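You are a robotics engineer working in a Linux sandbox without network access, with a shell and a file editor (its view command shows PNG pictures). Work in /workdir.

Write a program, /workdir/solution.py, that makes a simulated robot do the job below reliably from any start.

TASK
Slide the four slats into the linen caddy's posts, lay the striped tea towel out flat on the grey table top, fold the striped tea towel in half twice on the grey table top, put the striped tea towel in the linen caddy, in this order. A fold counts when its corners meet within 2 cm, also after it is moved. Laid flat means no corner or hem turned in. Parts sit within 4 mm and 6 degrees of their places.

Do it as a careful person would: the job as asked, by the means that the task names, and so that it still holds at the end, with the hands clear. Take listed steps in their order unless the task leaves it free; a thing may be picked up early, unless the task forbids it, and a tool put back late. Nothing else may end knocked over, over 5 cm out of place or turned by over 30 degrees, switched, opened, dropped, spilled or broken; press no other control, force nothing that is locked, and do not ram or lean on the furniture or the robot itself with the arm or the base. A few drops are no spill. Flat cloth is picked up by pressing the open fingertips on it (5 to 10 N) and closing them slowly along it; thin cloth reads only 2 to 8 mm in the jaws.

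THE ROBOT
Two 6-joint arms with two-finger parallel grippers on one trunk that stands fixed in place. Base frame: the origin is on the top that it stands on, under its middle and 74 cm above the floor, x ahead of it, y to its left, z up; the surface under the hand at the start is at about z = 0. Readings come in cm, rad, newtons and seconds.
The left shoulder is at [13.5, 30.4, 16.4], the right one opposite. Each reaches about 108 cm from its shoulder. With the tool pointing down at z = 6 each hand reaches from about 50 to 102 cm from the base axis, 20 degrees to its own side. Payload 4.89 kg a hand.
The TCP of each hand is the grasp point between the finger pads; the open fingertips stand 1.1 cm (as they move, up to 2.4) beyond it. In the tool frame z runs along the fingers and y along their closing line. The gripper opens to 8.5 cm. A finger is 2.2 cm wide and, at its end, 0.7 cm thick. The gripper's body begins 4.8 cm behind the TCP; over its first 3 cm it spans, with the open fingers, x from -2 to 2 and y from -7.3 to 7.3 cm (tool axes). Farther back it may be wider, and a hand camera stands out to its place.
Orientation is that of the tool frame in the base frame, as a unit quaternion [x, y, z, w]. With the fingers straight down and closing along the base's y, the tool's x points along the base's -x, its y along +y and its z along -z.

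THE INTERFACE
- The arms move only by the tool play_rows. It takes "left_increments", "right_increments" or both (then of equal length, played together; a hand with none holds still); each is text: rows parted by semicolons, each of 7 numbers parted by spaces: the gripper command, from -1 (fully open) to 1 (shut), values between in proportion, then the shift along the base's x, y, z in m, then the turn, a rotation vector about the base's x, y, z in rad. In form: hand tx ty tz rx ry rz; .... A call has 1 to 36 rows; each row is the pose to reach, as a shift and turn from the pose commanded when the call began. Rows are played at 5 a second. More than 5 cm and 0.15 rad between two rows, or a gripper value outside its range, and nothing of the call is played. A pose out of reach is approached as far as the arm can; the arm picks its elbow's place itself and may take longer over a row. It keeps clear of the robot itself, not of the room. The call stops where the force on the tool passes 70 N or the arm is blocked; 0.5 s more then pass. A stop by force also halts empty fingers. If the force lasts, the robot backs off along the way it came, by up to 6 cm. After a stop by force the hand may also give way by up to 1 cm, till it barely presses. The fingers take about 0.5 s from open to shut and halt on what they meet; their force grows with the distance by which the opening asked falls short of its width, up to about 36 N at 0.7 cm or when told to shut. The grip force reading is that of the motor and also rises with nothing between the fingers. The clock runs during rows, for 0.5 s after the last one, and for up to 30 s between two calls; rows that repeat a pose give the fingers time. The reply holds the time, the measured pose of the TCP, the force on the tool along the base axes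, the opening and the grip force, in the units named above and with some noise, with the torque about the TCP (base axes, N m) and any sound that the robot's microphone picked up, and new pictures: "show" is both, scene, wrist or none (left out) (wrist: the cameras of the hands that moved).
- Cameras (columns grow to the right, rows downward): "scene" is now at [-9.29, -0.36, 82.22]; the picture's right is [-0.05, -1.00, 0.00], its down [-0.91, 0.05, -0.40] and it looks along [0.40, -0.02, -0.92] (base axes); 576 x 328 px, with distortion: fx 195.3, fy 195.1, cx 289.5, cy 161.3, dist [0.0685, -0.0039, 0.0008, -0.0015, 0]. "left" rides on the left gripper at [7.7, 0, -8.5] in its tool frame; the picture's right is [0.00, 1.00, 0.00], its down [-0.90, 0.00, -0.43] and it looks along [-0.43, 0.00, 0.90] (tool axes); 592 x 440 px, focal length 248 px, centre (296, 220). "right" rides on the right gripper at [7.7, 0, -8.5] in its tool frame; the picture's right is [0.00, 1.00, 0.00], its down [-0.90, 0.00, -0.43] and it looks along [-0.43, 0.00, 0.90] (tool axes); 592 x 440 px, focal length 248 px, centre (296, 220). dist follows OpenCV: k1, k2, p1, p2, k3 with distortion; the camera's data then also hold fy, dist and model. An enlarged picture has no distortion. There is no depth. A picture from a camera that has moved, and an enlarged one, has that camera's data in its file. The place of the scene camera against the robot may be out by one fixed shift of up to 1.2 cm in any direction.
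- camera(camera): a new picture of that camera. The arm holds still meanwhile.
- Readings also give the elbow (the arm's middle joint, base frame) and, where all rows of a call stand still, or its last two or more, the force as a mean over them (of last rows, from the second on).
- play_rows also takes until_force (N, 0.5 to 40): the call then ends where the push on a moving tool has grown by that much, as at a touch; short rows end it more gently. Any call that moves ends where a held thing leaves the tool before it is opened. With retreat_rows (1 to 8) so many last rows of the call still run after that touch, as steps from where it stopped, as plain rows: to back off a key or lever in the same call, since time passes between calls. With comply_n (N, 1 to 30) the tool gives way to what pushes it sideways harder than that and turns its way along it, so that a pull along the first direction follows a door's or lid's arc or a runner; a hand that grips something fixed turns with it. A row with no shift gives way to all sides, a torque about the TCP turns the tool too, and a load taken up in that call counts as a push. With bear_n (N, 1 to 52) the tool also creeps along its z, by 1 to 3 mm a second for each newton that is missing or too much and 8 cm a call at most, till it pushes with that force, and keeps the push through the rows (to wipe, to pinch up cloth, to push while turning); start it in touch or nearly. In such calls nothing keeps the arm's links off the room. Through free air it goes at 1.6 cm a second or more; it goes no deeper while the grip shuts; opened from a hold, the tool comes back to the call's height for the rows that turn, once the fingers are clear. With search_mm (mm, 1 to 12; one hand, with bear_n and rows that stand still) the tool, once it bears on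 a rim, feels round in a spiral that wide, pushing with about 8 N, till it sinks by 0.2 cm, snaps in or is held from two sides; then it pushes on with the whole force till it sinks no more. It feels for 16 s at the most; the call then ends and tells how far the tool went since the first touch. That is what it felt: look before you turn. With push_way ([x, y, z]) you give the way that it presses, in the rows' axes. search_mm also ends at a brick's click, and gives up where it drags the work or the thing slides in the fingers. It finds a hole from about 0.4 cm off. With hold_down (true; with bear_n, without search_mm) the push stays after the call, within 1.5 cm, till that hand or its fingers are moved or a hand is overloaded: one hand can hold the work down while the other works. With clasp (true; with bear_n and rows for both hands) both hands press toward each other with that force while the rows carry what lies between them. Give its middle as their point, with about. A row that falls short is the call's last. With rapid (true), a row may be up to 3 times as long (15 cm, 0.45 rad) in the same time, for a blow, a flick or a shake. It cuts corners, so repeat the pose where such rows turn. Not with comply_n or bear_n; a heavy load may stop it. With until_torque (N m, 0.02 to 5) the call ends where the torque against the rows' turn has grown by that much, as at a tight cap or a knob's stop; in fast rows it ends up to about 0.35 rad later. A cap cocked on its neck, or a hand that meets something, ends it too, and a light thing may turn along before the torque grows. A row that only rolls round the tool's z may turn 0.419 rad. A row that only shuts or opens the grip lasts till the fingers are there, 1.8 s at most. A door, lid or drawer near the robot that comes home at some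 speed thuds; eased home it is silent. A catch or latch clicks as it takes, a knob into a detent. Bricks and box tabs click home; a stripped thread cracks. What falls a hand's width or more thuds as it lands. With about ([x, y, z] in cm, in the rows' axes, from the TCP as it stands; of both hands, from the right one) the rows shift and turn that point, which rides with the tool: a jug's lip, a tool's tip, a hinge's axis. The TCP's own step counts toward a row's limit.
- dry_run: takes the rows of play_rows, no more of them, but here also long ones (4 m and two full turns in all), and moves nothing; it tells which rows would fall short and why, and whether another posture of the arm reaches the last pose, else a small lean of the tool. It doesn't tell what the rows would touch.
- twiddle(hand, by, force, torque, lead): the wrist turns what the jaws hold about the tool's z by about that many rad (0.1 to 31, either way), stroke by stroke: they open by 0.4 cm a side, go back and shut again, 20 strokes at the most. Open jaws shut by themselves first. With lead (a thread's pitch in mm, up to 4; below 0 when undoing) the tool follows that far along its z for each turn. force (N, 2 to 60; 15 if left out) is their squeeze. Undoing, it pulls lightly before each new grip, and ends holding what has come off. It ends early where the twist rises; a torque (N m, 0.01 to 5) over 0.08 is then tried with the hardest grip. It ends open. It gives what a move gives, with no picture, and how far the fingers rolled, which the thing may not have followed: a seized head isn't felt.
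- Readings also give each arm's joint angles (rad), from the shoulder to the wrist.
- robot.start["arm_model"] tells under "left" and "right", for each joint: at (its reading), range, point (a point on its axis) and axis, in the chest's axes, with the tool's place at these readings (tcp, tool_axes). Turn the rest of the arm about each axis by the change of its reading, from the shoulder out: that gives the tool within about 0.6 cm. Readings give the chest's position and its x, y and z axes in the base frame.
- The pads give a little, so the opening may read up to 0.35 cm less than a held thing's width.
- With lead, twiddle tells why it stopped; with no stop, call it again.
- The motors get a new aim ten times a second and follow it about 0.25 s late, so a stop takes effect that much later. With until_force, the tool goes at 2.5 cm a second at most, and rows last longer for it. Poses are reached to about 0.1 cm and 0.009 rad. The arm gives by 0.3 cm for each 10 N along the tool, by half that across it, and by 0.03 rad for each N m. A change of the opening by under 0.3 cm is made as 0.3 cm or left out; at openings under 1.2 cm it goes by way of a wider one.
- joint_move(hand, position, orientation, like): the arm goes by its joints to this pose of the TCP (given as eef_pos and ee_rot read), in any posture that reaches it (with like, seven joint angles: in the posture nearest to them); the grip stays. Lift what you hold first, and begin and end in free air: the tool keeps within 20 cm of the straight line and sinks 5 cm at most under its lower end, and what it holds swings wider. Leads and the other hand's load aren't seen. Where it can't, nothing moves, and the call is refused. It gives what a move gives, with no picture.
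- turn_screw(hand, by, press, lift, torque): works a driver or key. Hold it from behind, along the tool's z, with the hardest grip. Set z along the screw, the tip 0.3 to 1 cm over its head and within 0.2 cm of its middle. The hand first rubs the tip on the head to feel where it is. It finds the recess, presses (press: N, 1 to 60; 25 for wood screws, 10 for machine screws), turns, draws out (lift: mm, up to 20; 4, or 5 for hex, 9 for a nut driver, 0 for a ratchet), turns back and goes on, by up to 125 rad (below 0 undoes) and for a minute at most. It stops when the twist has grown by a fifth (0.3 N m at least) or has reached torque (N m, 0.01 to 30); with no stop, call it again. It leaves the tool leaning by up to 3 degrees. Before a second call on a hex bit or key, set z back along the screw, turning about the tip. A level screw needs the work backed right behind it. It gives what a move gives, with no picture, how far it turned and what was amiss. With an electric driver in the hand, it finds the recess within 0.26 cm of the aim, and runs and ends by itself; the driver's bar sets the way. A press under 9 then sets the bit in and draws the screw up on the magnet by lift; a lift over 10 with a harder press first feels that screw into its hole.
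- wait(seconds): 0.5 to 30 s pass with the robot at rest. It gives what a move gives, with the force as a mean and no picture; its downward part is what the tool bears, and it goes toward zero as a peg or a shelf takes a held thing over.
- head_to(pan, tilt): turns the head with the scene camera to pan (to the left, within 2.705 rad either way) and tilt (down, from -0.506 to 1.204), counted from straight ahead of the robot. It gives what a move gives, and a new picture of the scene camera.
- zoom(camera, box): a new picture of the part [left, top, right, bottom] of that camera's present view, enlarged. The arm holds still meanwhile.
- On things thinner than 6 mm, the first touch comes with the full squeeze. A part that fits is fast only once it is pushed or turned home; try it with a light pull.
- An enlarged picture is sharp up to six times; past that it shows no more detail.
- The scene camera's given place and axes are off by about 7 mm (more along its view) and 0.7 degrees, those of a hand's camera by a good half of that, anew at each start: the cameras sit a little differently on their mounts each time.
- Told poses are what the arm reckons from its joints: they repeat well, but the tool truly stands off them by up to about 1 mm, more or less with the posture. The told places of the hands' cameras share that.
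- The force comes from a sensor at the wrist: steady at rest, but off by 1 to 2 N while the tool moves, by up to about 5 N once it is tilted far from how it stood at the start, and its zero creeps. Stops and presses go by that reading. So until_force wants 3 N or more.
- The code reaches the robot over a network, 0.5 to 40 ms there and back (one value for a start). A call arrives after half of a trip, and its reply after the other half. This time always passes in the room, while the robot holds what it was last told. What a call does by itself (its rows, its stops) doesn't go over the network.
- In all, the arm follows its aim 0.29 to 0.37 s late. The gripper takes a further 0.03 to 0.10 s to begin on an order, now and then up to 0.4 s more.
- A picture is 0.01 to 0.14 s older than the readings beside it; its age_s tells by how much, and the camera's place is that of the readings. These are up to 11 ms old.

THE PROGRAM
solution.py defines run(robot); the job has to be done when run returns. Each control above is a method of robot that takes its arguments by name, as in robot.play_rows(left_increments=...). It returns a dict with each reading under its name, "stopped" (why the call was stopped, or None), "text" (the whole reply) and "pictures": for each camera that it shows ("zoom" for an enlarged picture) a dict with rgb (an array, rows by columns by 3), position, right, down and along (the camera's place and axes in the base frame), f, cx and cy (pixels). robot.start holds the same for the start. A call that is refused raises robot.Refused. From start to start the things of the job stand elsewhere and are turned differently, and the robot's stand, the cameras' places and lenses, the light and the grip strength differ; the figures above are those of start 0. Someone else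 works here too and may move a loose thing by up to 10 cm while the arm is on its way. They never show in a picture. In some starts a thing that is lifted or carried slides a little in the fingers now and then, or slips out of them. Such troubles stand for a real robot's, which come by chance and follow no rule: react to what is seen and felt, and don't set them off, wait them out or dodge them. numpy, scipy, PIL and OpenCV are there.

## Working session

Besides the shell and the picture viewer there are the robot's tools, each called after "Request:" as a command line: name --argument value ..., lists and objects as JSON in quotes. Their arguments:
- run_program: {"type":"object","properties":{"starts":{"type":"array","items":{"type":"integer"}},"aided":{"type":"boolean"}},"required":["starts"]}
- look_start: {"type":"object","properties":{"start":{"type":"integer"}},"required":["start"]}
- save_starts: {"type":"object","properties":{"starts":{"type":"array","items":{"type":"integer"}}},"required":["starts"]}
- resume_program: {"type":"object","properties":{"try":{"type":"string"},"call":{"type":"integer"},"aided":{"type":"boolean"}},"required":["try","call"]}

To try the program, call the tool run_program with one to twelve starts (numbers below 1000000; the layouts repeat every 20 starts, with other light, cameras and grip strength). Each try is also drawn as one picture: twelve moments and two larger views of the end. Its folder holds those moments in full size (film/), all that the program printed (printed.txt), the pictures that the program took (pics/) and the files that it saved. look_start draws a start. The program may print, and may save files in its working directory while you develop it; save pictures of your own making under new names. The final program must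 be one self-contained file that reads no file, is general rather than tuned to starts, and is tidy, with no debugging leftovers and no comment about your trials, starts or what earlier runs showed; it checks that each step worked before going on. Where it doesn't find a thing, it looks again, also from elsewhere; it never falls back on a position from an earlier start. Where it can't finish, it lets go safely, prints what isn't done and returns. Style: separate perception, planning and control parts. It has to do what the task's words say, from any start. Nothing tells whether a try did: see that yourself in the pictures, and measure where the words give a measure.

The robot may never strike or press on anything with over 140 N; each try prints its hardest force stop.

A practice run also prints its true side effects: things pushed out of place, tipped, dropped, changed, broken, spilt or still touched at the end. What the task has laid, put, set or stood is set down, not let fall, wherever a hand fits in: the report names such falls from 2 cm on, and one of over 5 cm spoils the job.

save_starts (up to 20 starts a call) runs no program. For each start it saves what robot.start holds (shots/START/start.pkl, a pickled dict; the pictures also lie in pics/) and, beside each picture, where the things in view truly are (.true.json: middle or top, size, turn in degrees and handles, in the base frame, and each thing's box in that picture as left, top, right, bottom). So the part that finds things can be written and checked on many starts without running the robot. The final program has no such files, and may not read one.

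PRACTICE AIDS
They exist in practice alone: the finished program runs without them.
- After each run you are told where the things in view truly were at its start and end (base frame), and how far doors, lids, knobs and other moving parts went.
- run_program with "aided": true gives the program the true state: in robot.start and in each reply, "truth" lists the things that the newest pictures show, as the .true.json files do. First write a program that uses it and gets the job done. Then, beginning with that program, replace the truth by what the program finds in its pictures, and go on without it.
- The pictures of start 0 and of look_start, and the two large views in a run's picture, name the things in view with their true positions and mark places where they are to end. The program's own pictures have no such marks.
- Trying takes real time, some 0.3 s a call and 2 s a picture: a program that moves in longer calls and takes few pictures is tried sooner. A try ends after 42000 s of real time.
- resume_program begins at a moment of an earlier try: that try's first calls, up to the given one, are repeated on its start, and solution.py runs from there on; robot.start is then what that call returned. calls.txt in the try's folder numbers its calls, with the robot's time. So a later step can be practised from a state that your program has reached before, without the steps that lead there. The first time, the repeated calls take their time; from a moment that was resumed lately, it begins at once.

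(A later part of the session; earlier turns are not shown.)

```bash
cd /workdir && cat src/40_cloth.py && cat dev/harness.py
```

```text
# ======================================================================================
# Perception: the table and the towel
# ======================================================================================

TOWEL_MAP = Grid((16.0, -84.0), (82.0, 45.0), 0.15)
OUTLINE_STEP = 0.25
CLOTH_TOP = 0.25
NEAR_LEFT, FAR_LEFT, FAR_RIGHT, NEAR_RIGHT = range(4)
FAR, NEAR = 1, 3
QUARTERS = np.array([[-1, 1], [1, 1], [1, -1], [-1, -1]])


@dataclass(frozen=True)
class Room:
    """The free part of the table: its far edge, its right edge and the caddy on its left."""
    far: float
    right: float
    caddy: Body

    @property
    def left(self):
        return float(self.caddy.corners()[:, 1].min())


def find_room(view, caddy):
    """The table's grey ends ahead of the camera and to its right; the floor beyond is warmer, or washed out."""
    rgb, seen = view.from_above(TOWEL_MAP, 0.0)
    tone = tones_against_table(rgb, seen)
    grey = seen & (tone[..., WARMTH] < 0.11) & (tone[..., LIGHTNESS] > -1.0) & (rgb[..., 0] < 243)
    row, column = TOWEL_MAP.cells(view.camera.place).astype(int)
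    band = int(18.0 / TOWEL_MAP.cell)
    rows = np.flatnonzero(ndimage.median_filter(grey[:, column - band:column + band].mean(axis=1), 15) > 0.5)
    columns = np.flatnonzero(ndimage.median_filter(grey[max(row - band, 0):row + band].mean(axis=0), 15) > 0.5)
    return Room(*TOWEL_MAP.places([rows[-1] + 0.5, columns[0] - 0.5]), caddy) if len(rows) and len(columns) else None


def disc(radius):
    size = 2 * int(round(radius / TOWEL_MAP.cell)) + 1
    return cv2.getStructuringElement(cv2.MORPH_ELLIPSE, (size, size))


def grown(mask, radius):
    change = cv2.dilate if radius > 0 else cv2.erode
    return change(mask.astype(np.uint8), disc(abs(radius))).astype(bool)


def parts_touching(mask, seeds):
    labels = ndimage.label(mask)[0]
    return mask & np.isin(labels, labels[seeds])


def hidden_by(points, view, z):
    """The cells at this height that lie behind the hull of these points."""
    eye = view.camera.place
    shadow = eye + (points - eye) * (eye[2] - z) / (eye[2] - points[:, 2:])
    cells = cv2.convexHull(np.round(TOWEL_MAP.cells(shadow)[:, ::-1]).astype(np.int32))
    return cv2.fillConvexPoly(np.zeros(TOWEL_MAP.shape, np.uint8), cells, 1).astype(bool)


def towel_cells(rgb, clear):
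    """The cells of the towel and of its stripes. Shadows and sheen are soft, the towel's edge is sharp."""
    tone = tones_against_table(rgb, clear)
    stripes = clear & (tone[..., WARMTH] > 0.45) & (tone[..., LIGHTNESS] > -0.9)
    if stripes.sum() * TOWEL_MAP.cell ** 2 < 1.0:
        return None
    red = np.log(cv2.GaussianBlur(rgb[..., 0], (0, 0), 0.8) + 12.0)
    white = np.percentile(red[grown(stripes, 1.0) & clear], 80)
    grey = np.median(np.r_[red[clear & (red < white - 0.25)], white - 0.25])
    slope = np.hypot(*np.gradient(red)) / TOWEL_MAP.cell
    sheen = (tone[..., WARMTH] < 0.02) & (red < white - 0.035)
    plain = grown(clear & (slope < 0.2) & (sheen | (red < (grey + white) / 2)), -0.45) & ~grown(stripes, 2.0)
    warm = clear & (tone[..., WARMTH] > 0.13) & grown(stripes, 3.2) & ~grown(stripes, 0.45) | stripes
    markers = np.zeros(TOWEL_MAP.shape, np.int32)
    markers[parts_touching(plain, grown(~clear, 1.0))] = 1
    markers[warm | (clear & ~sheen & (red > white - 0.15 * (white - grey)))] = 2
    levels = np.where(clear, np.clip(120 * (red - white) + 230, 30, 255), 0).astype(np.uint8)
    basin = clear & (cv2.watershed(np.dstack([levels] * 3), markers) != 1)
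    nearest = ndimage.distance_transform_edt(grown(basin | ~clear, 0.45), return_distances=False, return_indices=True)
    beside = red[tuple(nearest)]
    cells = grown(grown(basin & (red > beside + np.clip((white - beside) / 2, 0.03, 0.15)) | warm, 0.3), -0.3)
    return ndimage.binary_fill_holes(cells), stripes


@dataclass(frozen=True)
class Corner:
    """A point of the outline, with the ways from it along the hem and along the short edge.

    The score tells how well the stripes and the angle there suit a true corner of the towel, the
    freedom how much bare table lies beside its two edges.
    """
    place: np.ndarray
    hem: np.ndarray
    edge: np.ndarray
    score: float
    freedom: float

    @property
    def is_true(self):
        return self.score > 0.7

    @property
    def inward(self):
        return unit(self.hem + self.edge)

    @property
    def handedness(self):
        """1 if the towel lies to the left of the hem, else -1."""
        return float(np.sign(left_of(self.hem) @ self.edge))


class Towel:
    """The towel as it lies: its cells on the map, its outline and the corners of that."""

    def __init__(self, cells, stripes):
        self.cells, self.stripes = cells, stripes
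        self.area = cells.sum() * TOWEL_MAP.cell ** 2
        contour = max(cv2.findContours(cells.astype(np.uint8), cv2.RETR_EXTERNAL, cv2.CHAIN_APPROX_NONE)[0], key=len)
        points = ndimage.gaussian_filter1d(TOWEL_MAP.places(contour[:, 0, ::-1]), 1.0, axis=0, mode="wrap")
        run = np.r_[0.0, np.cumsum(np.linalg.norm(np.diff(points, axis=0), axis=1))]
        self.outline = np.column_stack([np.interp(np.arange(0, run[-1], OUTLINE_STEP), run, part) for part in points.T])
        angle = wrap(np.radians(cv2.minAreaRect(self.outline.astype(np.float32))[2]), np.pi / 2)
        self.axes = np.array([direction(angle), left_of(direction(angle))])
        self.corners = [self.corner_at(index) for index in self.bends()]

    @staticmethod
    def among(cells, stripes):
        """The patch of these cells that has most of the stripes, if it is large enough."""
        labels, count = ndimage.label(cells)
        patch = cells & (labels == np.argmax(ndimage.sum_labels(cells & grown(stripes, 4.0), labels, range(count + 1))))
        return Towel(patch, stripes) if patch.sum() * TOWEL_MAP.cell ** 2 > 20.0 else None

    @staticmethod
    def on_table(view, room):
        """The towel on the free part of the table, if it is there."""
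        rgb, seen = view.from_above(TOWEL_MAP, CLOTH_TOP)
        x, y, _ = np.moveaxis(TOWEL_MAP.points(0.0), -1, 0)
        free = (x < room.far) & (y > room.right) & ~hidden_by(room.caddy.corners(), view, CLOTH_TOP)
        found = towel_cells(rgb, ndimage.binary_erosion(seen & free & (y < room.caddy.pose.place[1]), disc(0.45)))
        return found and Towel.among(*found)

    @staticmethod
    def in_caddy(view, caddy):
        """What shows of the towel against the caddy's wooden floor, if anything does."""
        rgb, seen = view.from_above(TOWEL_MAP, CADDY_FLOOR + CLOTH_TOP)
        warmth = tones_against_table(rgb, seen)[..., WARMTH]
        inside = caddy.pose.outward(block((0.0, 0.0), POST_PLACE - 0.7, 0.0) + CADDY_FLOOR * UP)
        white = grown(hidden_by(inside, view, CADDY_FLOOR + CLOTH_TOP) & (warmth < 0.3), -0.3)
        cells = ndimage.binary_fill_holes(grown(grown(white, 3.0), -2.7))
        return Towel.among(cells, cells & (warmth > 0.45))

    def bends(self):
        """Where the outline turns sharply outward."""
        span = int(2.0 / OUTLINE_STEP)
        before = unit(self.outline - np.roll(self.outline, span, axis=0))
        after = unit(np.roll(self.outline, -span, axis=0) - self.outline)
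        turn = np.arctan2(before[:, 0] * after[:, 1] - before[:, 1] * after[:, 0], (before * after).sum(axis=1))
        turn *= np.sign(turn.sum())
        return np.flatnonzero((turn > 0.55) & (turn == ndimage.maximum_filter1d(turn, 2 * span + 1, mode="wrap")))

    def corner_at(self, index):
        place = self.outline[index]
        steps = np.arange(int(0.5 / OUTLINE_STEP), int(3.5 / OUTLINE_STEP))
        arms = [self.outline.take(index + side * steps, axis=0, mode="wrap") for side in (-1, 1)]
        ways = [unit(arm[len(arm) // 2:].mean(axis=0) - arm[:len(arm) // 2].mean(axis=0)) for arm in arms]
        crookedness = sum(np.std(arm @ left_of(way)) for arm, way in zip(arms, ways))
        shape = np.clip(1.1 - (ways[0] @ ways[1]) ** 2 - crookedness, 0.0, 1.1)
        beside = [place + run * way - other for way, other in (ways, ways[::-1]) for run in np.arange(0.0, 8.0, 0.25)]
        freedom = 1.0 - TOWEL_MAP.sample(self.cells, beside).mean()
        return max((Corner(place, hem, edge, shape * self.stripe_match(place, hem, edge), freedom)
                    for hem, edge in (ways, ways[::-1])), key=lambda corner: corner.score)

    def stripe_match(self, place, hem, edge):
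        """The share of lines across the hem on which a white band is followed by the wide stripe."""
        depths = np.arange(0.4, 4.6, 0.15)
        lines = place + np.arange(0.7, 4.0, 0.5)[:, None, None] * hem + depths[:, None] * edge
        orange = TOWEL_MAP.sample(self.stripes, lines) > 0.5
        first = depths[orange.argmax(axis=1)]
        return float(np.mean((1.3 < first) & (first < 3.2) & (orange.sum(axis=1) >= 5)))

    def hem_shows(self, start, end):
        """Whether a stripe lies open beside most of this line."""
        across = np.arange(-4.5, 4.5, 0.3)[:, None] * left_of(unit(end - start))
        lines = np.linspace(start, end, 24)[3:-3, None] + across
        return (TOWEL_MAP.sample(self.stripes, lines) > 0.5).any(axis=1).mean() > 0.8

    def oblong(self):
        """The outline's outermost points: near left, far left, far right and near right."""
        return np.array([self.outline[np.argmax(self.outline @ way)] + 0.15 * way for way in unit(QUARTERS @ self.axes)])

    def squared(self, index):
        """The oblong's corner as it would lie if its tip weren't turned up."""
        across, along = QUARTERS[index][:, None] * self.axes
        near = self.outline[np.linalg.norm(self.outline - self.oblong()[index], axis=1) < 3.0]
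        return Corner((near @ across).max() * across + (near @ along).max() * along, -along, -across, 1.0, 1.0)

    def hem(self, side):
        """The corners of the far or the near hem, one for each hand."""
        return dict(zip(HANDS, map(self.squared, (FAR_LEFT, FAR_RIGHT) if side == FAR else (NEAR_LEFT, NEAR_RIGHT))))

    def size(self):
        """The lengths of the oblong's left, far, right and near side."""
        corners = self.oblong()
        return np.linalg.norm(np.roll(corners, -1, axis=0) - corners, axis=1)

    def unevenness(self):
        """How far the outline strays from the oblong's sides."""
        corners = self.oblong().astype(np.float32)
        return max(abs(cv2.pointPolygonTest(corners, tuple(point), True)) for point in self.outline)

    def misfit(self, short, long):
        """How far the oblong's sides are from these lengths."""
        return float(np.abs(self.size() - [short, long] * 2).max())

    def turned_in(self):
        """The oblong's corners at which no true corner shows."""
        return [index for index, place in enumerate(self.oblong())
                if not any(corner.is_true and distance(corner.place, place) < 1.0 for corner in self.corners)]

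    def lies_open(self):
        return self.area > 0.85 * TOWEL_LONG * TOWEL_SHORT and self.misfit(TOWEL_SHORT, TOWEL_LONG) < 8.0

    def lies_flat(self):
        return (not self.turned_in() and self.misfit(TOWEL_SHORT, TOWEL_LONG) < 1.3
                and self.area > 0.96 * TOWEL_LONG * TOWEL_SHORT and self.unevenness() < 1.9)

    def lies_folded(self, times, slack):
        sides = TOWEL_SHORT / 2, TOWEL_LONG / times
        return max(min(self.misfit(*sides), self.misfit(*sides[::-1])), self.unevenness()) < slack


def stripes_run_through(view, corners):
    """Whether all three stripes show along a folded towel, so that no flap lies on it; its first side is a long one."""
    sides = np.linspace(corners[0], corners[1], 30), np.linspace(corners[3], corners[2], 30)
    lines = np.linspace(*sides, 200, axis=1)[3:-3, 6:-6]
    warmth = ndimage.gaussian_filter1d(tones(view.colours(view.pixels(lines)))[..., WARMTH], 1.0, axis=1)
    orange = warmth > np.percentile(warmth, [30, 95]) @ [0.55, 0.45]
    return np.mean((orange[:, 1:] & ~orange[:, :-1]).sum(axis=1) >= 3) > 0.9


def rim_height(views, corner):
    """How far the hem's rim stands above the wide stripe near this corner, from their parallax in two views."""
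    depths = np.arange(-3.0, 6.0, 0.04)
    lines = (at_height(corner.place) + np.arange(0.8, 3.0, 0.2)[:, None, None] * at_height(corner.hem)
             + depths[:, None] * at_height(corner.edge))
    widths = []
    for view in views:
        rgb = ndimage.gaussian_filter1d(view.colours(view.pixels(lines)), 1.5, axis=1)
        warmth = tones(rgb)[..., WARMTH]
        stripe = depths[np.argmax(warmth > np.percentile(warmth, [15, 90]) @ [0.55, 0.45], axis=1)]
        rise = np.gradient(np.log(rgb[..., 0] + 12.0), axis=1) * (depths < stripe[:, None] - 0.4)
        widths.append(stripe - depths[np.argmax(rise, axis=1)])
    parallax = np.median(widths[0] - widths[1])
    first, second = (view.camera.place for view in views)
    return first[2] * parallax / (distance(first, second) + abs(parallax))


# ---------------- development harness ----------------
import pickle, time, sys, traceback, os
np.set_printoptions(precision=2, suppress=True, linewidth=200)
_LOG = open('log.txt', 'w', buffering=1)
import builtins
def log(*a): builtins.print(*a, file=_LOG)
class Spy:
    def __init__(s, robot):
        s._r = robot; s.start = robot.start; s.Refused = robot.Refused; s.n = 0; s.last = robot.start; s.truth = robot.start.get('truth')
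    def __getattr__(s, name):
        f = getattr(s._r, name)
        def call(**kw):
            who = '/'.join(fr.name for fr in traceback.extract_stack()[:-1] if fr.filename == traceback.extract_stack()[-1].filename and fr.name not in ('run', 'follow', 'traced', '<listcomp>', '<dictcomp>', '<genexpr>', '<lambda>'))[-48:]
            try: r = f(**kw)
            except Exception as e:
                log('REFUSED', who, name, repr(e)[:300]); raise
            s.n += 1
            if 'clock' in r:
                s.last = r
                hs = [h for h in HANDS if h + '_increments' in kw] or (HANDS if name != 'dry_run' else [])
                log('#%d t=%.1f %s' % (s.n, r['clock'], who), *['| %s %s y%.1f F%s T%s op%s' % (h[0], r[h + '_eef_pos'], np.degrees(wrap(Pose(0, Rotation.from_quat(r[h + '_ee_rot'])).yaw + np.pi)), r[h + '_wrist_force'], r[h + '_wrist_torque'], r[h + '_opening']) for h in hs], ('STOP ' + r['stopped'][:90]) if r['stopped'] else '')
                extra = [l for l in r['text'].split('\n') if not l.startswith(('clock', 'left_', 'right_', 'chest', 'head', 'stopped', 'left joints', 'right joints'))]
                if extra: log('  NOTE', *extra)
            for cam, pic in (r.get('pictures') or {}).items():
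                s.truth = r.get('truth')
                pickle.dump(dict(pic=pic, cam=kw.get('camera'), who=who, truth=s.truth, last={k: v for k, v in s.last.items() if k not in ('pictures', 'text', 'truth')}), open('snap_%03d.pkl' % s.n, 'wb'))
                log('#%d PIC %s %s' % (s.n, kw.get('camera'), who), *[(t['own_corners'], t['lies_open'], t['top_z']) for t in s.truth or [] if 'own_corners' in t and SHOW_TOWEL])
            return r
        return call
SHOW_TOWEL = False
def brief(x):
    if isinstance(x, Pose): return 'P(%s y%.2f)' % (x.place.round(2), np.degrees(x.yaw))
    if isinstance(x, Body): return 'B' + brief(x.pose) + str(np.degrees(x.pose.turn.as_euler('ZYX'))[1:].round(1))
    if isinstance(x, Fit): return 'Fit(%s a=%.2f n=%d)' % (brief(x.body), x.agreement, sum(m.expected for m in x.matches))
    if isinstance(x, dict): return '{' + ', '.join('%s: %s' % (k, brief(v)) for k, v in x.items()) + '}'
    if isinstance(x, (list, tuple)): return '[' + ', '.join(brief(v) for v in x[:8]) + ']'
    if isinstance(x, np.ndarray): return str(x.round(2).tolist()) if x.size <= 16 else 'arr%s' % (x.shape,)
    if isinstance(x, (float, np.floating)): return '%.3f' % x
    if x is None or isinstance(x, (str, int, bool, np.bool_)): return str(x)
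    if hasattr(x, '__dataclass_fields__') and not isinstance(x, (View, EdgeMatches, Grid)): return type(x).__name__ + '(' + ', '.join(brief(getattr(x, k)) for k in x.__dataclass_fields__) + ')'
    return type(x).__name__
def trace(owner, *names):
    for name in names:
        f = globals().get(name) if owner is None else getattr(owner, name, None)
        if f is None: continue
        def make(f, name):
            def traced(*a, **k):
                t = time.process_time()
                try: r = f(*a, **k)
                except Setback as e:
                    log('  !', name, 'SETBACK', e); raise
                log('  >', name, brief(r)[:600], '(%.1fs)' % (time.process_time() - t)); return r
            return traced
        if owner is None: globals()[name] = make(f, name)
        else: setattr(owner, name, make(f, name))
def prepared(robot):
    spy = Spy(robot)
    if set(spy.start.get('pictures') or {}) != {'scene', 'left', 'right'} or 'left_eef_pos' not in spy.start:
        st = dict(spy.wait(seconds=0.5)); st['pictures'] = {c: spy.camera(camera=c)['pictures'][c] for c in ('left', 'right', 'scene')}; st['truth'] = spy.truth; spy.start = st
    return spy
def seed():
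    import re
    return int(re.findall(r'start(\d+)', os.getcwd())[-1])
```

```bash
cd /workdir && cat src/60_control.py && cat dev/seq.py dev/lg.sh dev/t52.py dev/looks.py; cd dev; python3 seq.py 075 | cut -c1-900
```

```text
# ======================================================================================
# Control
# ======================================================================================

MOST_ROWS = 36
CLEAR_HEIGHT = 13.0


class Setback(Exception):
    """A step has not worked; the message says what is amiss."""


def keep_trying(step, recover, tries, failure):
    """Repeat a step until it returns something, and recover from each setback on the way."""
    for _ in range(tries):
        try:
            outcome = step()
            if outcome:
                return outcome
        except Setback as setback:
            print(f"Setback: {setback}")
            for _ in range(2):
                with suppress(Setback):
                    recover()
                    break
    raise Setback(failure)


class Arms:
    """Moves the two hands and keeps track of what they were last told."""

    def __init__(self, robot):
        self.robot = robot
        self.reading = robot.start
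        self.aims = {hand: self.pose(hand) for hand in HANDS}
        self.widths = {hand: min(self.opening(hand), FULL_OPENING) for hand in HANDS}

    def pose(self, hand):
        return Pose(np.array(self.reading[f"{hand}_eef_pos"]), Rotation.from_quat(self.reading[f"{hand}_ee_rot"]))

    def force(self, hand):
        return np.array(self.reading[f"{hand}_wrist_force"])

    def torque(self, hand):
        return np.array(self.reading[f"{hand}_wrist_torque"])

    def opening(self, hand):
        return float(self.reading[f"{hand}_opening"])

    def row(self, hand, pose, width):
        aim = self.aims[hand]
        numbers = [1 - 2 * width / FULL_OPENING, *(pose.place - aim.place) / 100,
                   *(pose.turn * aim.turn.inv()).as_rotvec()]
        return " ".join(f"{number:.5f}" for number in numbers)

    def follow(self, paths, widths=None, **options):
        """Play paths of equal length, with an opening for each row; returns why they stopped, if so."""
        count = len(next(iter(paths.values())))
        widths = {hand: [self.widths[hand]] * count for hand in paths} | (widths or {})
        for first in range(0, count, MOST_ROWS):
            rows = range(first, min(first + MOST_ROWS, count))
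            texts = {f"{hand}_increments": "; ".join(self.row(hand, path[k], widths[hand][k]) for k in rows)
                     for hand, path in paths.items()}
            try:
                self.reading = self.robot.play_rows(**texts, **options)
            except self.robot.Refused as refusal:
                raise Setback(f"a move was refused: {refusal}") from refusal
            stopped = self.reading["stopped"] or ("out of reach" in self.reading["text"] and "a pose is out of reach")
            for hand, path in paths.items():
                self.aims[hand] = self.pose(hand) if stopped else path[rows[-1]]
                self.widths[hand] = widths[hand][rows[-1]]
            if stopped:
                return stopped
        return None

    def complete(self, paths, width):
        widths = None if width is None else {hand: [width] * len(path) for hand, path in paths.items()}
        stopped = self.follow(paths, widths)
        if stopped:
            raise Setback(stopped)

    def move(self, *stages, step=4.5, width=None):
        """Go straight to each set of poses in turn."""
        self.complete(paths_through(self.aims, stages, step), width)

    def lead(self, *stances, step=2.5, width=None):
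        """Take up each of these stances in turn."""
        self.complete(stance_paths([stances[0].of(self.aims), *stances], step), width)

    def travel(self, goals, height=CLEAR_HEIGHT, **options):
        """Go to these poses by a way that keeps above this height."""
        over = {hand: raised(goal, height) for hand, goal in goals.items()}
        stages = [over, goals] if any(goal.place[2] < height - 0.5 for goal in goals.values()) else [goals]
        if any(self.aims[hand].place[2] < height - 0.5 for hand in goals):
            stages.insert(0, {hand: raised(self.aims[hand], height) for hand in goals})
        self.move(*stages, **options)

    def trim(self, hand, goal):
        """Take out what is left between a hand and its goal."""
        for _ in range(3):
            pose = self.pose(hand)
            if distance(pose.place[:2], goal.place[:2]) < 0.03 and (pose.turn * goal.turn.inv()).magnitude() < 0.003:
                break
            self.aims[hand] = pose
            self.move({hand: goal})

    def shift(self, hands, shift, step=4.5):
        self.move({hand: self.aims[hand].shifted(shift) for hand in hands}, step=step)

    def grip(self, hands, width):
        self.follow({hand: [self.aims[hand]] for hand in hands}, {hand: [width] for hand in hands})

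    def rest(self, seconds=0.5):
        self.reading = self.robot.wait(seconds=seconds)

    def push(self, hand, shift, force, step=0.3):
        """Go slowly until the push has grown by this force; tells whether it did."""
        start = self.aims[hand]
        parts = np.linspace(0, 1, int(np.ceil(np.linalg.norm(shift) / step)) + 1)[1:]
        stopped = self.follow({hand: [start.shifted(part * np.asarray(shift)) for part in parts]}, until_force=force)
        if stopped:
            self.aims[hand] = start.shifted(unit(shift) * ((self.pose(hand).place - start.place) @ unit(shift)))
        return bool(stopped)


class Cameras:
    """Takes enlarged pictures, corrected for how each hand camera truly sits on its mount."""

    def __init__(self, robot, arms):
        self.robot = robot
        self.arms = arms
        self.whole = {name: View.of(picture) for name, picture in robot.start["pictures"].items()}
        self.corrections = {name: np.zeros(6) for name in self.whole}

    def look(self, name, points):
        """A picture of the part of the camera's view that holds these points."""
        whole = self.whole[name]
        if name in HANDS:
            mount = Pose(CAMERA_PLACE, Rotation.from_matrix(CAMERA_AXES.T))
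            whole = replace(whole, camera=self.arms.pose(name) * mount)
        pixels = whole.pixels(points)
        low = np.clip(pixels.min(axis=0) - 8, 0, whole.size - 100)
        high = np.clip(pixels.max(axis=0) + 8, low + 60, whole.size)
        reply = self.robot.zoom(camera=name, box=[int(edge) for edge in (*low, *high)])
        return View.of(reply["pictures"]["zoom"]).remounted(self.corrections[name])
"""Compact story of each run: looks, actions, setbacks."""
import sys, re, glob, ast
import numpy as np
for run in sorted(glob.glob('/workdir/runs/'+sys.argv[1]+'*')):
    out=[]; last=None; z=None; op=''
    for l in open(run+'/log.txt'):
        m=re.match(r'#(\d+) t=([\d.]+) (\S+)',l)
        if m:
            n,t,who=m.groups()
            for a in ('take_flat','take_hem','take_up','take_out','let_go','fold_lengthwise','fold_across','stow'):
                if a in who and a!=last:
                    if a=='let_go': out.append('!'+op)
                    else: out.append(a.replace('take_','').replace('fold_','').upper())
                    last=a
            ops=re.findall(r'op([\d.]+)',l)
            if ops and 'let_go' not in who: op='/'.join(ops)
        elif l.startswith('#') and 'PIC' in l and '([[' in l:
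            c=np.array(ast.literal_eval(l[l.index('([['):])[0]); n=l.split()[0][1:]
        elif l.startswith('TOWEL'):
            a=float(re.search(r'area ([\d.]+)',l).group(1)); s=np.array(re.search(r'size \[([^\]]*)\]',l).group(1).split(),float); u=float(re.search(r'uneven ([\d.]+)',l).group(1))
            if a>0.9:
                near=c[np.argsort(c[:,0])[:2]]; near=near[np.argsort(-near[:,1])]
                mis=np.abs(s-[30.8,46]*2).max()
                out.append('[#%s %s z%.1f,%.1f]'%(n,'flat' if mis<1.3 and u<1.9 and a>0.96 else 'a%.2f m%.1f u%.1f'%(a,mis,u),*near[:,2]))
            else: out.append('[%.2f]'%a)
            last=None if last!='take_up' else last
        elif l.startswith('SETBACK'): out.append('SB:'+l[8:40].strip())
    print(run[-3:],'t=%s'%t,re.sub(r'(OUT !\S+ )+','OUT ',' '.join(out)).replace('LENGTHWISE','F1').replace('ACROSS','F2'))
#!/bin/bash
# lg.sh run from to
awk -v a=$2 -v b=$3 '/^#/{n=substr($1,2)+0} n>=a&&n<=b' /workdir/runs/$1/log.txt | grep -v "peek" | sed 's/ T\[[^]]*\]//g; s/stopped in row//; s/the force on the tool changed.*//' | cut -c1-${4:-210}
import sys; sys.path.insert(0,'/workdir/dev')
from looks import *
from rep import rounds,sp,f
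ims=[];names=[];out=[]
k=sys.argv[1]
for pre in sys.argv[2:]:
  for run in sorted(glob.glob('/workdir/runs/'+pre+'*')):
    b=os.path.basename(run)
    for S in rounds(run):
        if k not in S: continue
        r=rec(b,S[k][2]); m=S[k][1].mean(0); g=Grid((m[0]-11,m[1]-15),(m[0]+11,m[1]+15),30/200) if k=='fold2' else Grid((m[0]-15,m[1]-15),(m[0]+15,m[1]+15),30/200)
        im=View.of(r['pic']).remounted(corr(b).get(r['cam'],np.zeros(6))).from_above(g,.5)[0][::-1,::-1,::-1].astype(np.uint8).copy()
        tz=[t['top_z'] for t in r['truth'] if 'own_corners' in t][0]
        ims.append(im); names.append('%d %s %.1f z%.1f'%(len(ims)-1,b[:3]+'/'+b[-3:],sp(S[k][0]),tz)); out.append((b,S[k][2]))
pickle.dump(out,open('/workdir/dev/set_%s.pkl'%k,'wb'))
mont(ims,8,'/workdir/v/a.png',1,names)
import sys; sys.path.insert(0,'/workdir/dev')
from lib import *
import re
def corr(run):
    L=[l for l in open(f'/workdir/runs/{run}/log.txt') if l.startswith('CORR')]
    return {l.split()[1]:np.array(l.split()[2:],float) for l in L}
if __name__=='__main__':
  scale=float(sys.argv[1]); rows=[]
  for run in sys.argv[2:]:
    run=os.path.basename(run); s=int(run.split('start')[1]); ims=[]
    for p in pics(run,'k/overview'):
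        r=rec(run,p); t,im=draw_towel(View.of(r['pic']).remounted(corr(run).get(r['cam'],np.zeros(6))),room_of(s),r['truth'],scale=scale)
        im=np.ascontiguousarray(im); cv2.putText(im,f'{s}:{p}',(2,12),0,.4,(0,255,255)); ims.append(im)
    rows.append(ims)
  n=max(map(len,rows)); n=min(n,int(1600/rows[0][0].shape[1]))
  mont([im for r in rows for im in r+[r[0]*0]*(-len(r)%n)],n,'/workdir/v/a.png')
190 t=1172.1 [0.22] UP [0.44] [0.58] HEM [#209 flat z1.4,1.2] F1 [0.53] F2 [0.50] F2 [0.28] SB:Setback: the second fold has not !8.48/8.53 [0.28] UP [0.39] [0.35] [0.46] [0.66] HEM [#361 a1.00 m2.0 u1.7 z0.1,0.5] HEM [#384 a1.02 m1.4 u1.1 z0.1,0.1] HEM [#408 flat z0.1,1.0] UP [0.37] [0.60] HEM [#480 a1.01 m2.5 u1.6 z0.1,2.0] HEM [#503 flat z1.4,1.6] F1 [0.52] SB:Setback: the first fold has not !8.53/8.48 [0.52] HEM
191 t=1262.8 SB:Setback: stopped in row 16 (left !0.0 SB:Setback: stopped in row 7 (left [0.21] UP [0.50] [0.56] HEM [0.87] HEM [#308 flat z1.2,1.2] F1 [0.52] F2 [0.50] F2 [0.27] SB:Setback: the second fold has not !8.53/8.53 [0.27] UP [0.35] [0.36] HEM [0.64] UP [0.48] [0.54] HEM [#496 a1.00 m2.3 u1.9 z0.1,0.1] HEM [#519 flat z1.3,0.1] HEM [#542 flat z1.0,0.6] UP [0.51]
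192 t=1185.2 [0.23] UP [0.51] [0.59] HEM [#201 a1.02 m1.4 u1.7 z2.4,1.3] HEM [#226 a1.04 m1.3 u1.3 z0.8,1.4] HEM [#249 flat z1.3,1.1] UP [0.58] [0.60] HEM [#306 flat z0.1,0.6] HEM [#338 a1.03 m1.3 u1.0 z0.1,0.9] HEM [#359 flat z1.1,0.4] HEM [#391 flat z0.7,1.3] HEM [#420 a0.92 m4.0 u2.3 z1.3,0.8] HEM [#442 a0.91 m4.3 u1.2 z0.4,1.7] HEM [#464 a1.04 m1.5 u1.1 z0.8,0.1] HEM [#488 flat z0.3,1.3] UP [0.55]
193 t=541.0 [0.21] UP [0.46] [0.87] HEM [#199 flat z1.3,1.1] F1 [0.53] F2 [0.50] F2 [0.27] STOW [0.24]
194 t=532.3 [0.22] UP [0.45] [0.89] HEM [#195 flat z1.3,1.2] F1 [0.53] F2 [0.50] F2 [0.26] STOW [0.24]
195 t=1119.2 [0.22] UP [0.49] [0.59] HEM [#201 flat z1.2,1.2] HEM [#231 flat z1.2,2.0] F1 [0.52] F2 [0.50] F2 [0.27] SB:Setback: the second fold has not !8.53/8.53 [0.27] UP [0.24] SB:Setback: no second corner is wit !8.53/0.32 [0.25] UP [0.35] [0.62] HEM [0.65] UP [0.42] [0.57] HEM [0.80] HEM [#450 flat z0.3,0.1] HEM [#481 flat z0.1,0.2] HEM [#509 a1.01 m1.7 u1.1 z1.3,1.2] HEM
196 t=1125.3 [0.21] UP [0.50] [0.88] HEM [#196 flat z0.1,1.2] HEM [#227 flat z0.1,1.2] HEM [#260 flat z0.2,1.2] HEM [#289 flat z1.0,1.3] F1 [0.52] F2 [0.49] F2 [0.27] SB:Setback: the second fold has not !8.48/8.52 [0.27] UP [0.28] [0.36] [0.33] [0.35] [0.44] [0.62] HEM [0.59] HEM [#519 a0.96 m2.4 u1.6 z0.1,0.6] HEM
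197 t=535.3 [0.22] UP [0.51] [#169 a1.00 m1.9 u1.7 z0.1,0.3] HEM [#191 flat z1.4,1.2] F1 [0.52] F2 [0.50] F2 [0.28] STOW [0.26]
198 t=1103.1 [0.21] UP [0.46] [0.57] HEM [0.84] HEM SB:Setback: stopped in row 1 (left !0.0/0.25 [0.85] UP [0.47] [0.53] [0.59] [0.59] HEM [#311 a1.00 m1.6 u2.0 z2.6,1.7] HEM [#335 flat z1.3,1.4] F1 [0.53] F2 [0.50] F2 [0.27] SB:Setback: the second fold has not !8.53/8.53 [0.27] UP [0.39] [0.52] HEM [#449 a1.02 m1.8 u1.7 z0.1,1.1] HEM [#470 flat z1.4,1.3] F1 [0.53] F2 [0.50] F2 [0.27] SB:Setback: the second fold has not !8.49/8.53
199 t=537.8 [0.21] UP [0.47] [0.89] HEM [#201 flat z1.2,1.1] F1 [0.53] F2 [0.50] F2 [0.26] STOW [0.24]
200 t=1054.8 [0.21] UP [0.45] [0.58] HEM [0.89] HEM [0.90] HEM [#237 a0.91 m6.7 u2.0 z3.2,1.1] UP [0.38] [0.39] [0.52] [0.58] HEM [#335 flat z0.1,1.6] HEM [#360 flat z0.1,0.1] HEM [0.86] UP [0.42] [0.60] HEM
201 t=1160.9 [0.22] UP [0.44] [0.57] HEM [0.87] HEM [#243 flat z1.1,1.7] HEM [#263 flat z0.3,0.9] UP [0.40] [0.53] [0.48] [0.57] HEM [0.90] HEM [#396 a1.02 m1.1 u2.1 z0.1,0.8] HEM [#417 a0.99 m4.2 u1.3 z0.1,0.3] UP [0.38] [0.67] HEM [#475 flat z1.1,1.5] F1 [0.52] F2 [0.49] F2 [0.28] STOW [0.26]
```

```bash
cd /workdir/dev && python3 t52.py fold2 075 && cat rep.py | head -60; ls /workdir/runs/075_start195 | head -20; bash lg.sh 075_start195 255 285 200
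```

```text
import glob,re,ast,numpy as np,sys
np.set_printoptions(precision=1,suppress=True,linewidth=200)
def rounds(run):
    R=[];S={};c=None;ob=None;tag=None;tune=None;n=0;looks=0
    for l in open(run+'/log.txt'):
        m=re.search(r'^#(\d+) PIC .*?(\(\[\[.*\))$',l.strip())
        if m:
            c=np.array(ast.literal_eval(m.group(2))[0]); n=int(m.group(1))
            if tag: S[('s_' if 'fold2' in S else '')+tag[0]]=(c,tag[1],n); tag=None
        if l.startswith('TOWEL'): ob=np.array(ast.literal_eval(re.search(r'oblong (\[\[.*?\]\])',l).group(1))); looks+=1
        if l.startswith('TEST {'): S={'tune':ast.literal_eval(l[5:])}; R.append(S); looks=0
        m=re.match(r'TEST (\w+) \[(.*?)\]',l)
        if m: tag=(m.group(1),np.array(m.group(2).split(),float))
        if l.startswith('STAGE'):
            S[l.split()[1]]=(c,ob,n)
            if 'flat' in l: S['looks']=looks; S['i']=[int(np.argmin(np.linalg.norm(c[:,:2]-o,axis=1))) for o in ob]
    return R
def sp(q): return np.linalg.norm(q[:,None]-q,axis=-1).max()
f=lambda a:' '.join('(%.1f %.1f %.1f)'%tuple(p) for p in np.atleast_2d(a))
if __name__=='__main__':
  for run in sorted(glob.glob('/workdir/runs/'+sys.argv[1]+'*')):
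    for S in rounds(run):
        if 'fold1' not in S: print(run[23:],'--'); continue
        i=S['i']; o=run[23:]
        for k in sys.argv[2:]:
            if k=='tune': o+=' '+str(list(S[k].values()))
            elif k=='looks': o+=' looks %d'%S[k]
            elif k not in S: continue
            elif k=='fold1': d=S[k][0][i]; o+=' face%d L%s R%s'%(i[0]%2,f(d[0]-d[1]),f(d[3]-d[2]))
            else:
                q=S[k][0][i]; ref=S[k][1] if S[k][1].ndim==1 else q[0]*[1,1,0]; o+=' |%s#%d %.1f %s'%(k,S[k][2],sp(q),f(q-ref))
        print(o)
calls.txt
film
film.png
log.txt
pics
printed.txt
snap_003.pkl
snap_006.pkl
snap_009.pkl
snap_012.pkl
snap_015.pkl
snap_018.pkl
snap_021.pkl
snap_024.pkl
snap_027.pkl
snap_030.pkl
snap_032.pkl
snap_035.pkl
snap_038.pkl
snap_041.pkl
#255 t=458.7 o/put_away/keep_trying/attempt/fold_across/slide | r [58.46, -67.79, 1.67] y90.3 F[0.0, 1.8, 4.2] op7.6 
#256 t=463.2 s/look/look/overview/glance/travel/move/complete | l [47.98, 53.91, 30.0] y0.0 F[0.4, -0.2, 0.0] op8.53 | r [44.98, -33.69, 44.43] y0.2 F[0.1, 0.0, -0.9] op8.48 
#257 t=464.2 tempt/fold_across/look/look/overview/glance/rest | l [47.98, 53.91, 30.0] y0.0 F[0.2, -0.5, 0.0] op8.53 | r [44.99, -33.7, 44.43] y0.2 F[0.4, -0.6, -0.6] op8.48 
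#258 PIC right tempt/fold_across/look/look/overview/glance/look ([[64.4, -72.8, -0.7], [65.6, -71.4, 0.0], [64.5, -26.7, 0.2], [64.5, -27.1, 0.1]], 0.52, 1.8)
TOWEL  area 0.50 size [15.26 43.8  15.43 44.54] uneven 0.6 oblong [[49.4, -25.8], [64.7, -26.6], [65.5, -70.4], [50.0, -70.3]] [([65.4, -70.3], 0.97), ([64.6, -26.8], 1.02)]
#259 t=468.4 t/fold_across/bend_up/scoop/travel/move/complete | r [64.6, -80.56, 12.59] y0.3 F[-0.2, -0.3, 0.1] op6.0 
#260 t=471.5 /attempt/fold_across/bend_up/scoop/lead/complete | r [64.62, -72.88, 0.25] y0.2 F[0.4, -1.7, 1.3] op6.0 
#261 t=472.9 ay/keep_trying/attempt/fold_across/bend_up/scoop | r [64.6, -73.6, 0.81] y0.2 F[0.1, -1.6, 1.0] op2.4 
#262 t=474.0 ep_trying/attempt/fold_across/bend_up/scoop/grip | r [64.59, -73.55, 0.94] y0.2 F[0.1, -0.4, 6.0] op0.24 
#263 t=480.3 trying/attempt/fold_across/bend_up/lead/complete | r [64.27, -73.6, 1.28] y0.3 F[-0.2, -2.1, 2.9] op0.24 
#264 t=481.6 ying/attempt/fold_across/bend_up/leave_edge/grip | r [64.27, -73.61, 1.26] y0.3 F[-0.1, -2.0, 2.0] op6.0 
#265 t=484.7 mpt/fold_across/bend_up/leave_edge/lead/complete | r [64.49, -80.43, 12.6] y-0.0 F[-0.3, -1.1, 0.3] op6.0 
#266 t=485.6 g/attempt/fold_across/scoop/travel/move/complete | r [63.01, -80.5, 12.6] y-0.0 F[0.1, -0.8, 0.0] op6.0 
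#267 t=488.6 p_trying/attempt/fold_across/scoop/lead/complete | r [62.98, -72.91, 0.19] y0.3 F[0.1, -2.0, 1.4] op6.0 
#268 t=490.1 o/put_away/keep_trying/attempt/fold_across/scoop | r [63.01, -73.55, 0.84] y0.3 F[0.4, -1.6, 1.3] op2.36 
#269 t=491.2 _away/keep_trying/attempt/fold_across/scoop/grip | r [63.0, -73.55, 0.9] y0.3 F[0.1, -1.0, 3.7] op0.28 
#270 t=499.1 p_trying/attempt/fold_across/carry/lead/complete | r [56.79, -41.76, 15.22] y0.0 F[0.7, -0.4, 0.5] op0.24 
#271 t=504.2 p_trying/attempt/fold_across/carry/lead/complete | r [62.2, -26.8, 2.63] y0.2 F[0.6, -0.2, 1.5] op0.24 
#272 t=505.7 ay/keep_trying/attempt/fold_across/lead/complete | r [62.19, -26.81, 3.26] y-0.2 F[0.6, 0.5, 1.7] op1.36 
#273 t=508.0 ay/keep_trying/attempt/fold_across/lead/complete | r [62.22, -22.65, 3.23] y-0.2 F[1.3, -0.3, 1.7] op1.36 
#274 t=510.3 ay/keep_trying/attempt/fold_across/lead/complete | r [62.21, -22.57, 11.93] y-0.0 F[0.5, 0.0, -0.3] op1.36 
#275 t=514.0 /attempt/fold_across/smooth/travel/move/complete | r [61.07, -30.18, 3.49] y-44.9 F[0.2, -0.1, -0.1] op0.52 
#276 t=515.5 _trying/attempt/fold_across/smooth/move/complete | r [63.89, -27.35, 3.47] y-44.9 F[-0.1, -0.5, -0.2] op0.52 
#277 t=516.9 ying/attempt/fold_across/smooth/press/touch/push | r [63.9, -27.37, 2.88] y-44.9 F[-0.1, -0.2, 1.8] op0.52 STOP  5 (right hand): 
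#278 t=518.4 g/attempt/fold_across/smooth/press/move/complete | r [63.9, -27.39, 12.99] y-44.9 F[0.6, -0.4, -1.0] op0.52 
#279 t=521.5 s/look/look/overview/glance/travel/move/complete | l [47.98, 53.91, 30.0] y0.0 F[0.1, -0.2, -0.1] op8.53 | r [44.92, -33.66, 44.52] y0.1 F[0.3, 0.0, -0.6] op8.53 
#280 t=522.5 tempt/fold_across/look/look/overview/glance/rest | l [47.98, 53.91, 30.0] y0.0 F[-0.2, -0.2, 0.0] op8.53 | r [44.94, -33.66, 44.51] y0.0 F[0.4, 0.1, -0.7] op8.53 
#281 PIC right tempt/fold_across/look/look/overview/glance/look ([[64.5, -26.1, 1.1], [65.5, -27.6, 0.5], [64.7, -27.9, 0.2], [64.6, -28.3, 0.1]], 0.26, 3.4)
TOWEL  area 0.27 size [15.84 23.32 16.18 22.56] uneven 0.8 oblong [[49.4, -27.1], [65.2, -26.1], [66.2, -49.4], [50.0, -49.6]] [([65.1, -26.2], 1.0)]
STAGE fold2 281
  > lies_folded True (0.0s)
#282 PIC right o/put_away/keep_trying/attempt/stripes_show/look ([[64.5, -26.1, 1.1], [65.5, -27.6, 0.5], [64.7, -27.9, 0.2], [64.6, -28.3, 0.1]], 0.26, 3.4)
  > stripes_run_through False (0.0s)
SETBACK Setback: the second fold has not come out even
#283 t=523.9 go/put_away/keep_trying/let_go/grip | l [47.98, 53.91, 30.0] y0.0 F[0.0, 0.0, -0.1] op3.6 
#284 t=524.8 put_away/keep_trying/let_go/travel/move/complete | l [47.98, 53.91, 30.0] y0.0 F[0.3, 0.0, 0.0] op3.6 
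#285 t=526.0 go/put_away/keep_trying/let_go/grip | r [44.94, -33.66, 44.51] y0.0 F[0.4, 0.0, -0.5] op3.64 
```

View /workdir/v/a.png

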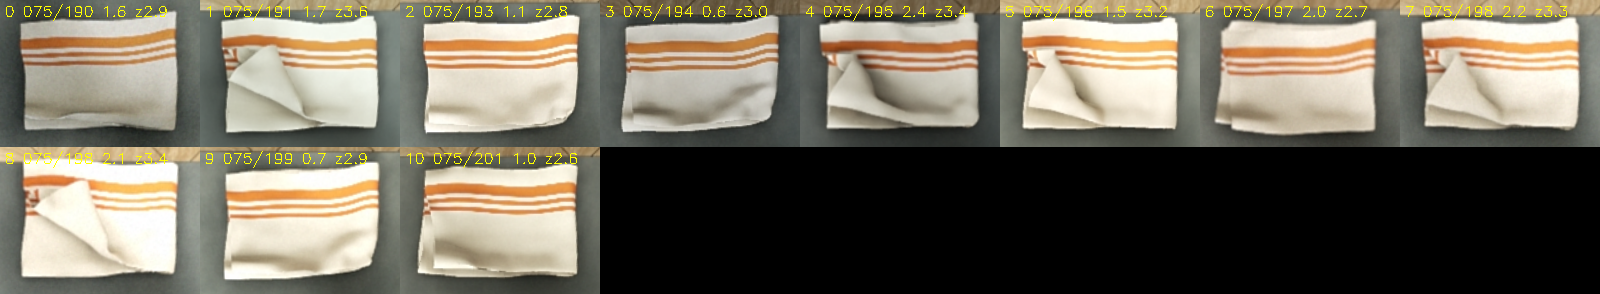

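```bash
cd /workdir && cat src/50_poses.py && sed -n 1,200p dev/precheck.py | head -40; grep -n "269" runs/075_start195/calls.txt | head -3 | cut -c1-200; cat dev/lib.py | head -40
```

```text
# ======================================================================================
# Planning: poses and paths of the hands
# ======================================================================================

def hand_pose(place, yaw, pitch=0.0):
    """Fingers down, the camera looking toward yaw; a positive pitch makes it look more steeply."""
    return Pose(np.array(place, float), spin(yaw) * Rotation.from_rotvec([0.0, pitch, 0.0]) * FINGERS_DOWN)


def viewpoint(target, yaw, pitch, stand_off):
    """The pose from which a hand's camera sees the target beside the fingers."""
    turn = hand_pose(target, yaw, pitch).turn
    return Pose(target - turn.apply(stand_off * CLEAR_SIGHT + CAMERA_PLACE), turn)


def tip_reach(width):
    """How far the fingertips stand beyond the TCP at this opening."""
    return FINGERTIP - 0.0243 * max(width - 1.07, 0.0) ** 2


def finger_skin(width):
    """Points on the fingers, in the tool frame; they get thicker toward the gripper's body."""
    heights = np.linspace(0.0, 7.0, 15)
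    thickness = np.interp(heights, [2.0, 3.7, 5.0], [0.8, 1.5, 3.1])
    return np.array([[x * FINGER_HALF_WIDTH, side * (width / 2 + part * thick), tip_reach(width) - height]
                     for height, thick in zip(heights, thickness)
                     for x, side, part in itertools.product((-1, 0, 1), (-1, 1), np.linspace(0, 1, 6))])


def arm_heading(hand, place):
    offset = np.asarray(place)[:2] - ARM_BASE[hand]
    return heading(offset) + SIDE[hand] * np.arcsin(min(WRIST_OFFSET / np.linalg.norm(offset), 1.0))


def wrist_angle(hand, place, yaw):
    return wrap(yaw - arm_heading(hand, place))


def easier_yaw(hand, place, yaw):
    """Of the two yaws with the same closing line, the one that twists the wrist less."""
    return yaw if abs(wrist_angle(hand, place, yaw)) <= np.pi / 2 else wrap(yaw + np.pi)


def reach_to_spare(hand, place):
    """How much farther out a hand could go at this height, with its fingers down."""
    stretched = np.sqrt(max(ARM_LENGTH ** 2 - (place[2] + 7.0) ** 2, 0.0)) + 10.0
    return np.hypot(stretched, WRIST_OFFSET) - distance(place[:2], ARM_BASE[hand])


def within_reach(hand, place):
    return distance(place[:2], ARM_BASE[hand]) > LEAST_REACH and reach_to_spare(hand, place) > 1.5


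def yaw_and_lean(hand, pose):
    """A hand's turn as a yaw inside the wrist's range and a lean."""
    turn = pose.turn * FINGERS_DOWN.inv()
    yaw = 2 * np.arctan2(*turn.as_quat()[2:])
    yaw = arm_heading(hand, pose.place) + wrist_angle(hand, pose.place, yaw)
    return np.r_[yaw, (spin(-yaw) * turn).as_rotvec()]


def eased(rows):
    """Fractions of a way that speed up and slow down, and never step farther than 1 / rows."""
    ramp = np.array([0.2, 0.5, 0.8] if rows > 3 else [0.5] if rows > 1 else [])
    steps = np.r_[ramp, np.ones(max(int(np.ceil(rows - 2 * ramp.sum())), 1)), ramp[::-1]]
    return np.cumsum(steps) / steps.sum()


def straight_paths(starts, goals, step):
    """Paths on which the hands arrive together, going at most so many cm in a row."""
    turns = {hand: (yaw_and_lean(hand, starts[hand]), yaw_and_lean(hand, goals[hand])) for hand in goals}
    rows = max(max(distance(starts[hand].place, goals[hand].place), 32 * distance(*turns[hand])) for hand in goals)
    paths = {hand: [] for hand in goals}
    for part, (hand, (first, last)) in itertools.product(eased(rows / step), turns.items()):
        yaw, *lean = first + part * (last - first)
        place = starts[hand].place + part * (goals[hand].place - starts[hand].place)
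        paths[hand].append(Pose(place, spin(yaw) * Rotation.from_rotvec(lean) * FINGERS_DOWN))
    return paths


def paths_through(starts, stages, step):
    paths = {hand: [] for hand in stages[0]}
    for before, stage in zip([starts, *stages], stages):
        for hand, path in straight_paths(before, stage, step).items():
            paths[hand] += path
    return paths


def raised(pose, height):
    return pose.shifted(max(height - pose.place[2], 0.0) * UP)
"""runs solution.py on a fake robot that replays pictures of an earlier run, to catch harness errors"""
import sys, os, runpy, pickle, traceback, re
sys.path.insert(0,'/workdir/dev')
from smoke import Fake, rec, np
run=sys.argv[1] if len(sys.argv)>1 else '073_start187'
P=[int(l.split()[0][1:]) for l in open(f'/workdir/runs/{run}/log.txt') if ' PIC ' in l]
class F(Fake):
    k=0
    def zoom(s,camera,box):
        s.k+=1
        if s.k>12: raise SystemExit('ok so far')
        r=rec(run,P[s.k-1]); return dict(pictures={'zoom':r['pic']},truth=r['truth'],text='')
os.makedirs('/tmp/099_start1',exist_ok=True); os.chdir('/tmp/099_start1')
rb=F(); rb.r['clock']=0.
runpy.run_path('/workdir/solution.py')['run'](rb)
269:269 491.2 s play_rows
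import glob,pickle,json,sys,time,os
for _f in sorted(glob.glob('/workdir/src/*.py')): exec(compile(open(_f).read(),_f,'exec'),globals())
from mont import mont
np.set_printoptions(precision=3,suppress=True,linewidth=170)
def snap(run,name): return View.of(pickle.load(open(f'/workdir/runs/{run}/snap_{name}.pkl','rb'))['pic'])
def truth0(s): return json.load(open(f'/workdir/shots/{s%20}/pics/000_scene.true.json'))['things']
def drawm(m,pose,s=2):
    im=cv2.resize(m.view.rgb[...,::-1],None,fx=s,fy=s,interpolation=cv2.INTER_CUBIC); e=m.errors(pose)
    for p,q,x in zip(m.view.pixels(pose.outward(m.points)),m.pixels,e):
        cv2.circle(im,tuple(np.round((p+.5)*s-.5).astype(int).tolist()),1,(255,0,0) if abs(x)<1 else (0,0,255),-1)
    return im
def rec(run,name): return pickle.load(open(f'/workdir/runs/{run}/snap_{int(name):03d}.pkl','rb'))
def tagged(run,tag):
    L=open(f'/workdir/runs/{run}/log.txt').read().split('\n')
    return ['%03d'%int(L[i-1].split()[0][1:]) for i,l in enumerate(L) if l.startswith(tag)]
def pics(run,pat=''):
    return ['%03d'%int(l.split()[0][1:]) for l in open(f'/workdir/runs/{run}/log.txt') if ' PIC ' in l and pat in l]
def u8(x,lo=0,hi=1): return np.clip((np.asarray(x,float)-lo)/(hi-lo)*255,0,255).astype(np.uint8)
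def room_of(s):
    T=truth0(s); c=[t for t in T if t['name']=='linen caddy'][0]; tb=[t for t in T if 'table' in t['name']][0]
    return Room(tb['top'][0]+39.5,tb['top'][1]-59.45,caddy_body(Pose(at_height(c['centre']),spin(np.radians(c['yaw']-90)))))
def draw_towel(v,room,truth=None,box=((-46,3),(-2,72)),scale=1.):
    rgb,seen=v.from_above(TOWEL_MAP,CLOTH_TOP); im=rgb[...,::-1].astype(np.uint8).copy(); im[~seen]=0; t=Towel.on_table(v,room)
    px=lambda p: tuple(int(round(x)) for x in TOWEL_MAP.cells(p)[::-1])
    if t:
        cv2.polylines(im,[np.array([px(p) for p in t.outline])],True,(0,0,255),1)
        for c in t.corners:
            cv2.circle(im,px(c.place),4,(0,255,0) if c.is_true else (255,0,255),1)
            if c.score>0: cv2.line(im,px(c.place),px(c.place+5*c.score*c.hem),(0,200,0),2)
    for th in truth or []:
        for c in th.get('own_corners',[]): cv2.circle(im,px(c),2,(255,0,0),-1)
    a=TOWEL_MAP.cells([room.far+box[0][0],room.right+box[1][0]]).astype(int).clip(0); b=TOWEL_MAP.cells([room.far+box[0][1],room.right+box[1][1]]).astype(int)
    im=im[a[0]:b[0],a[1]:b[1]][::-1,::-1]
    return t,cv2.resize(im,None,fx=scale,fy=scale,interpolation=cv2.INTER_AREA)
```

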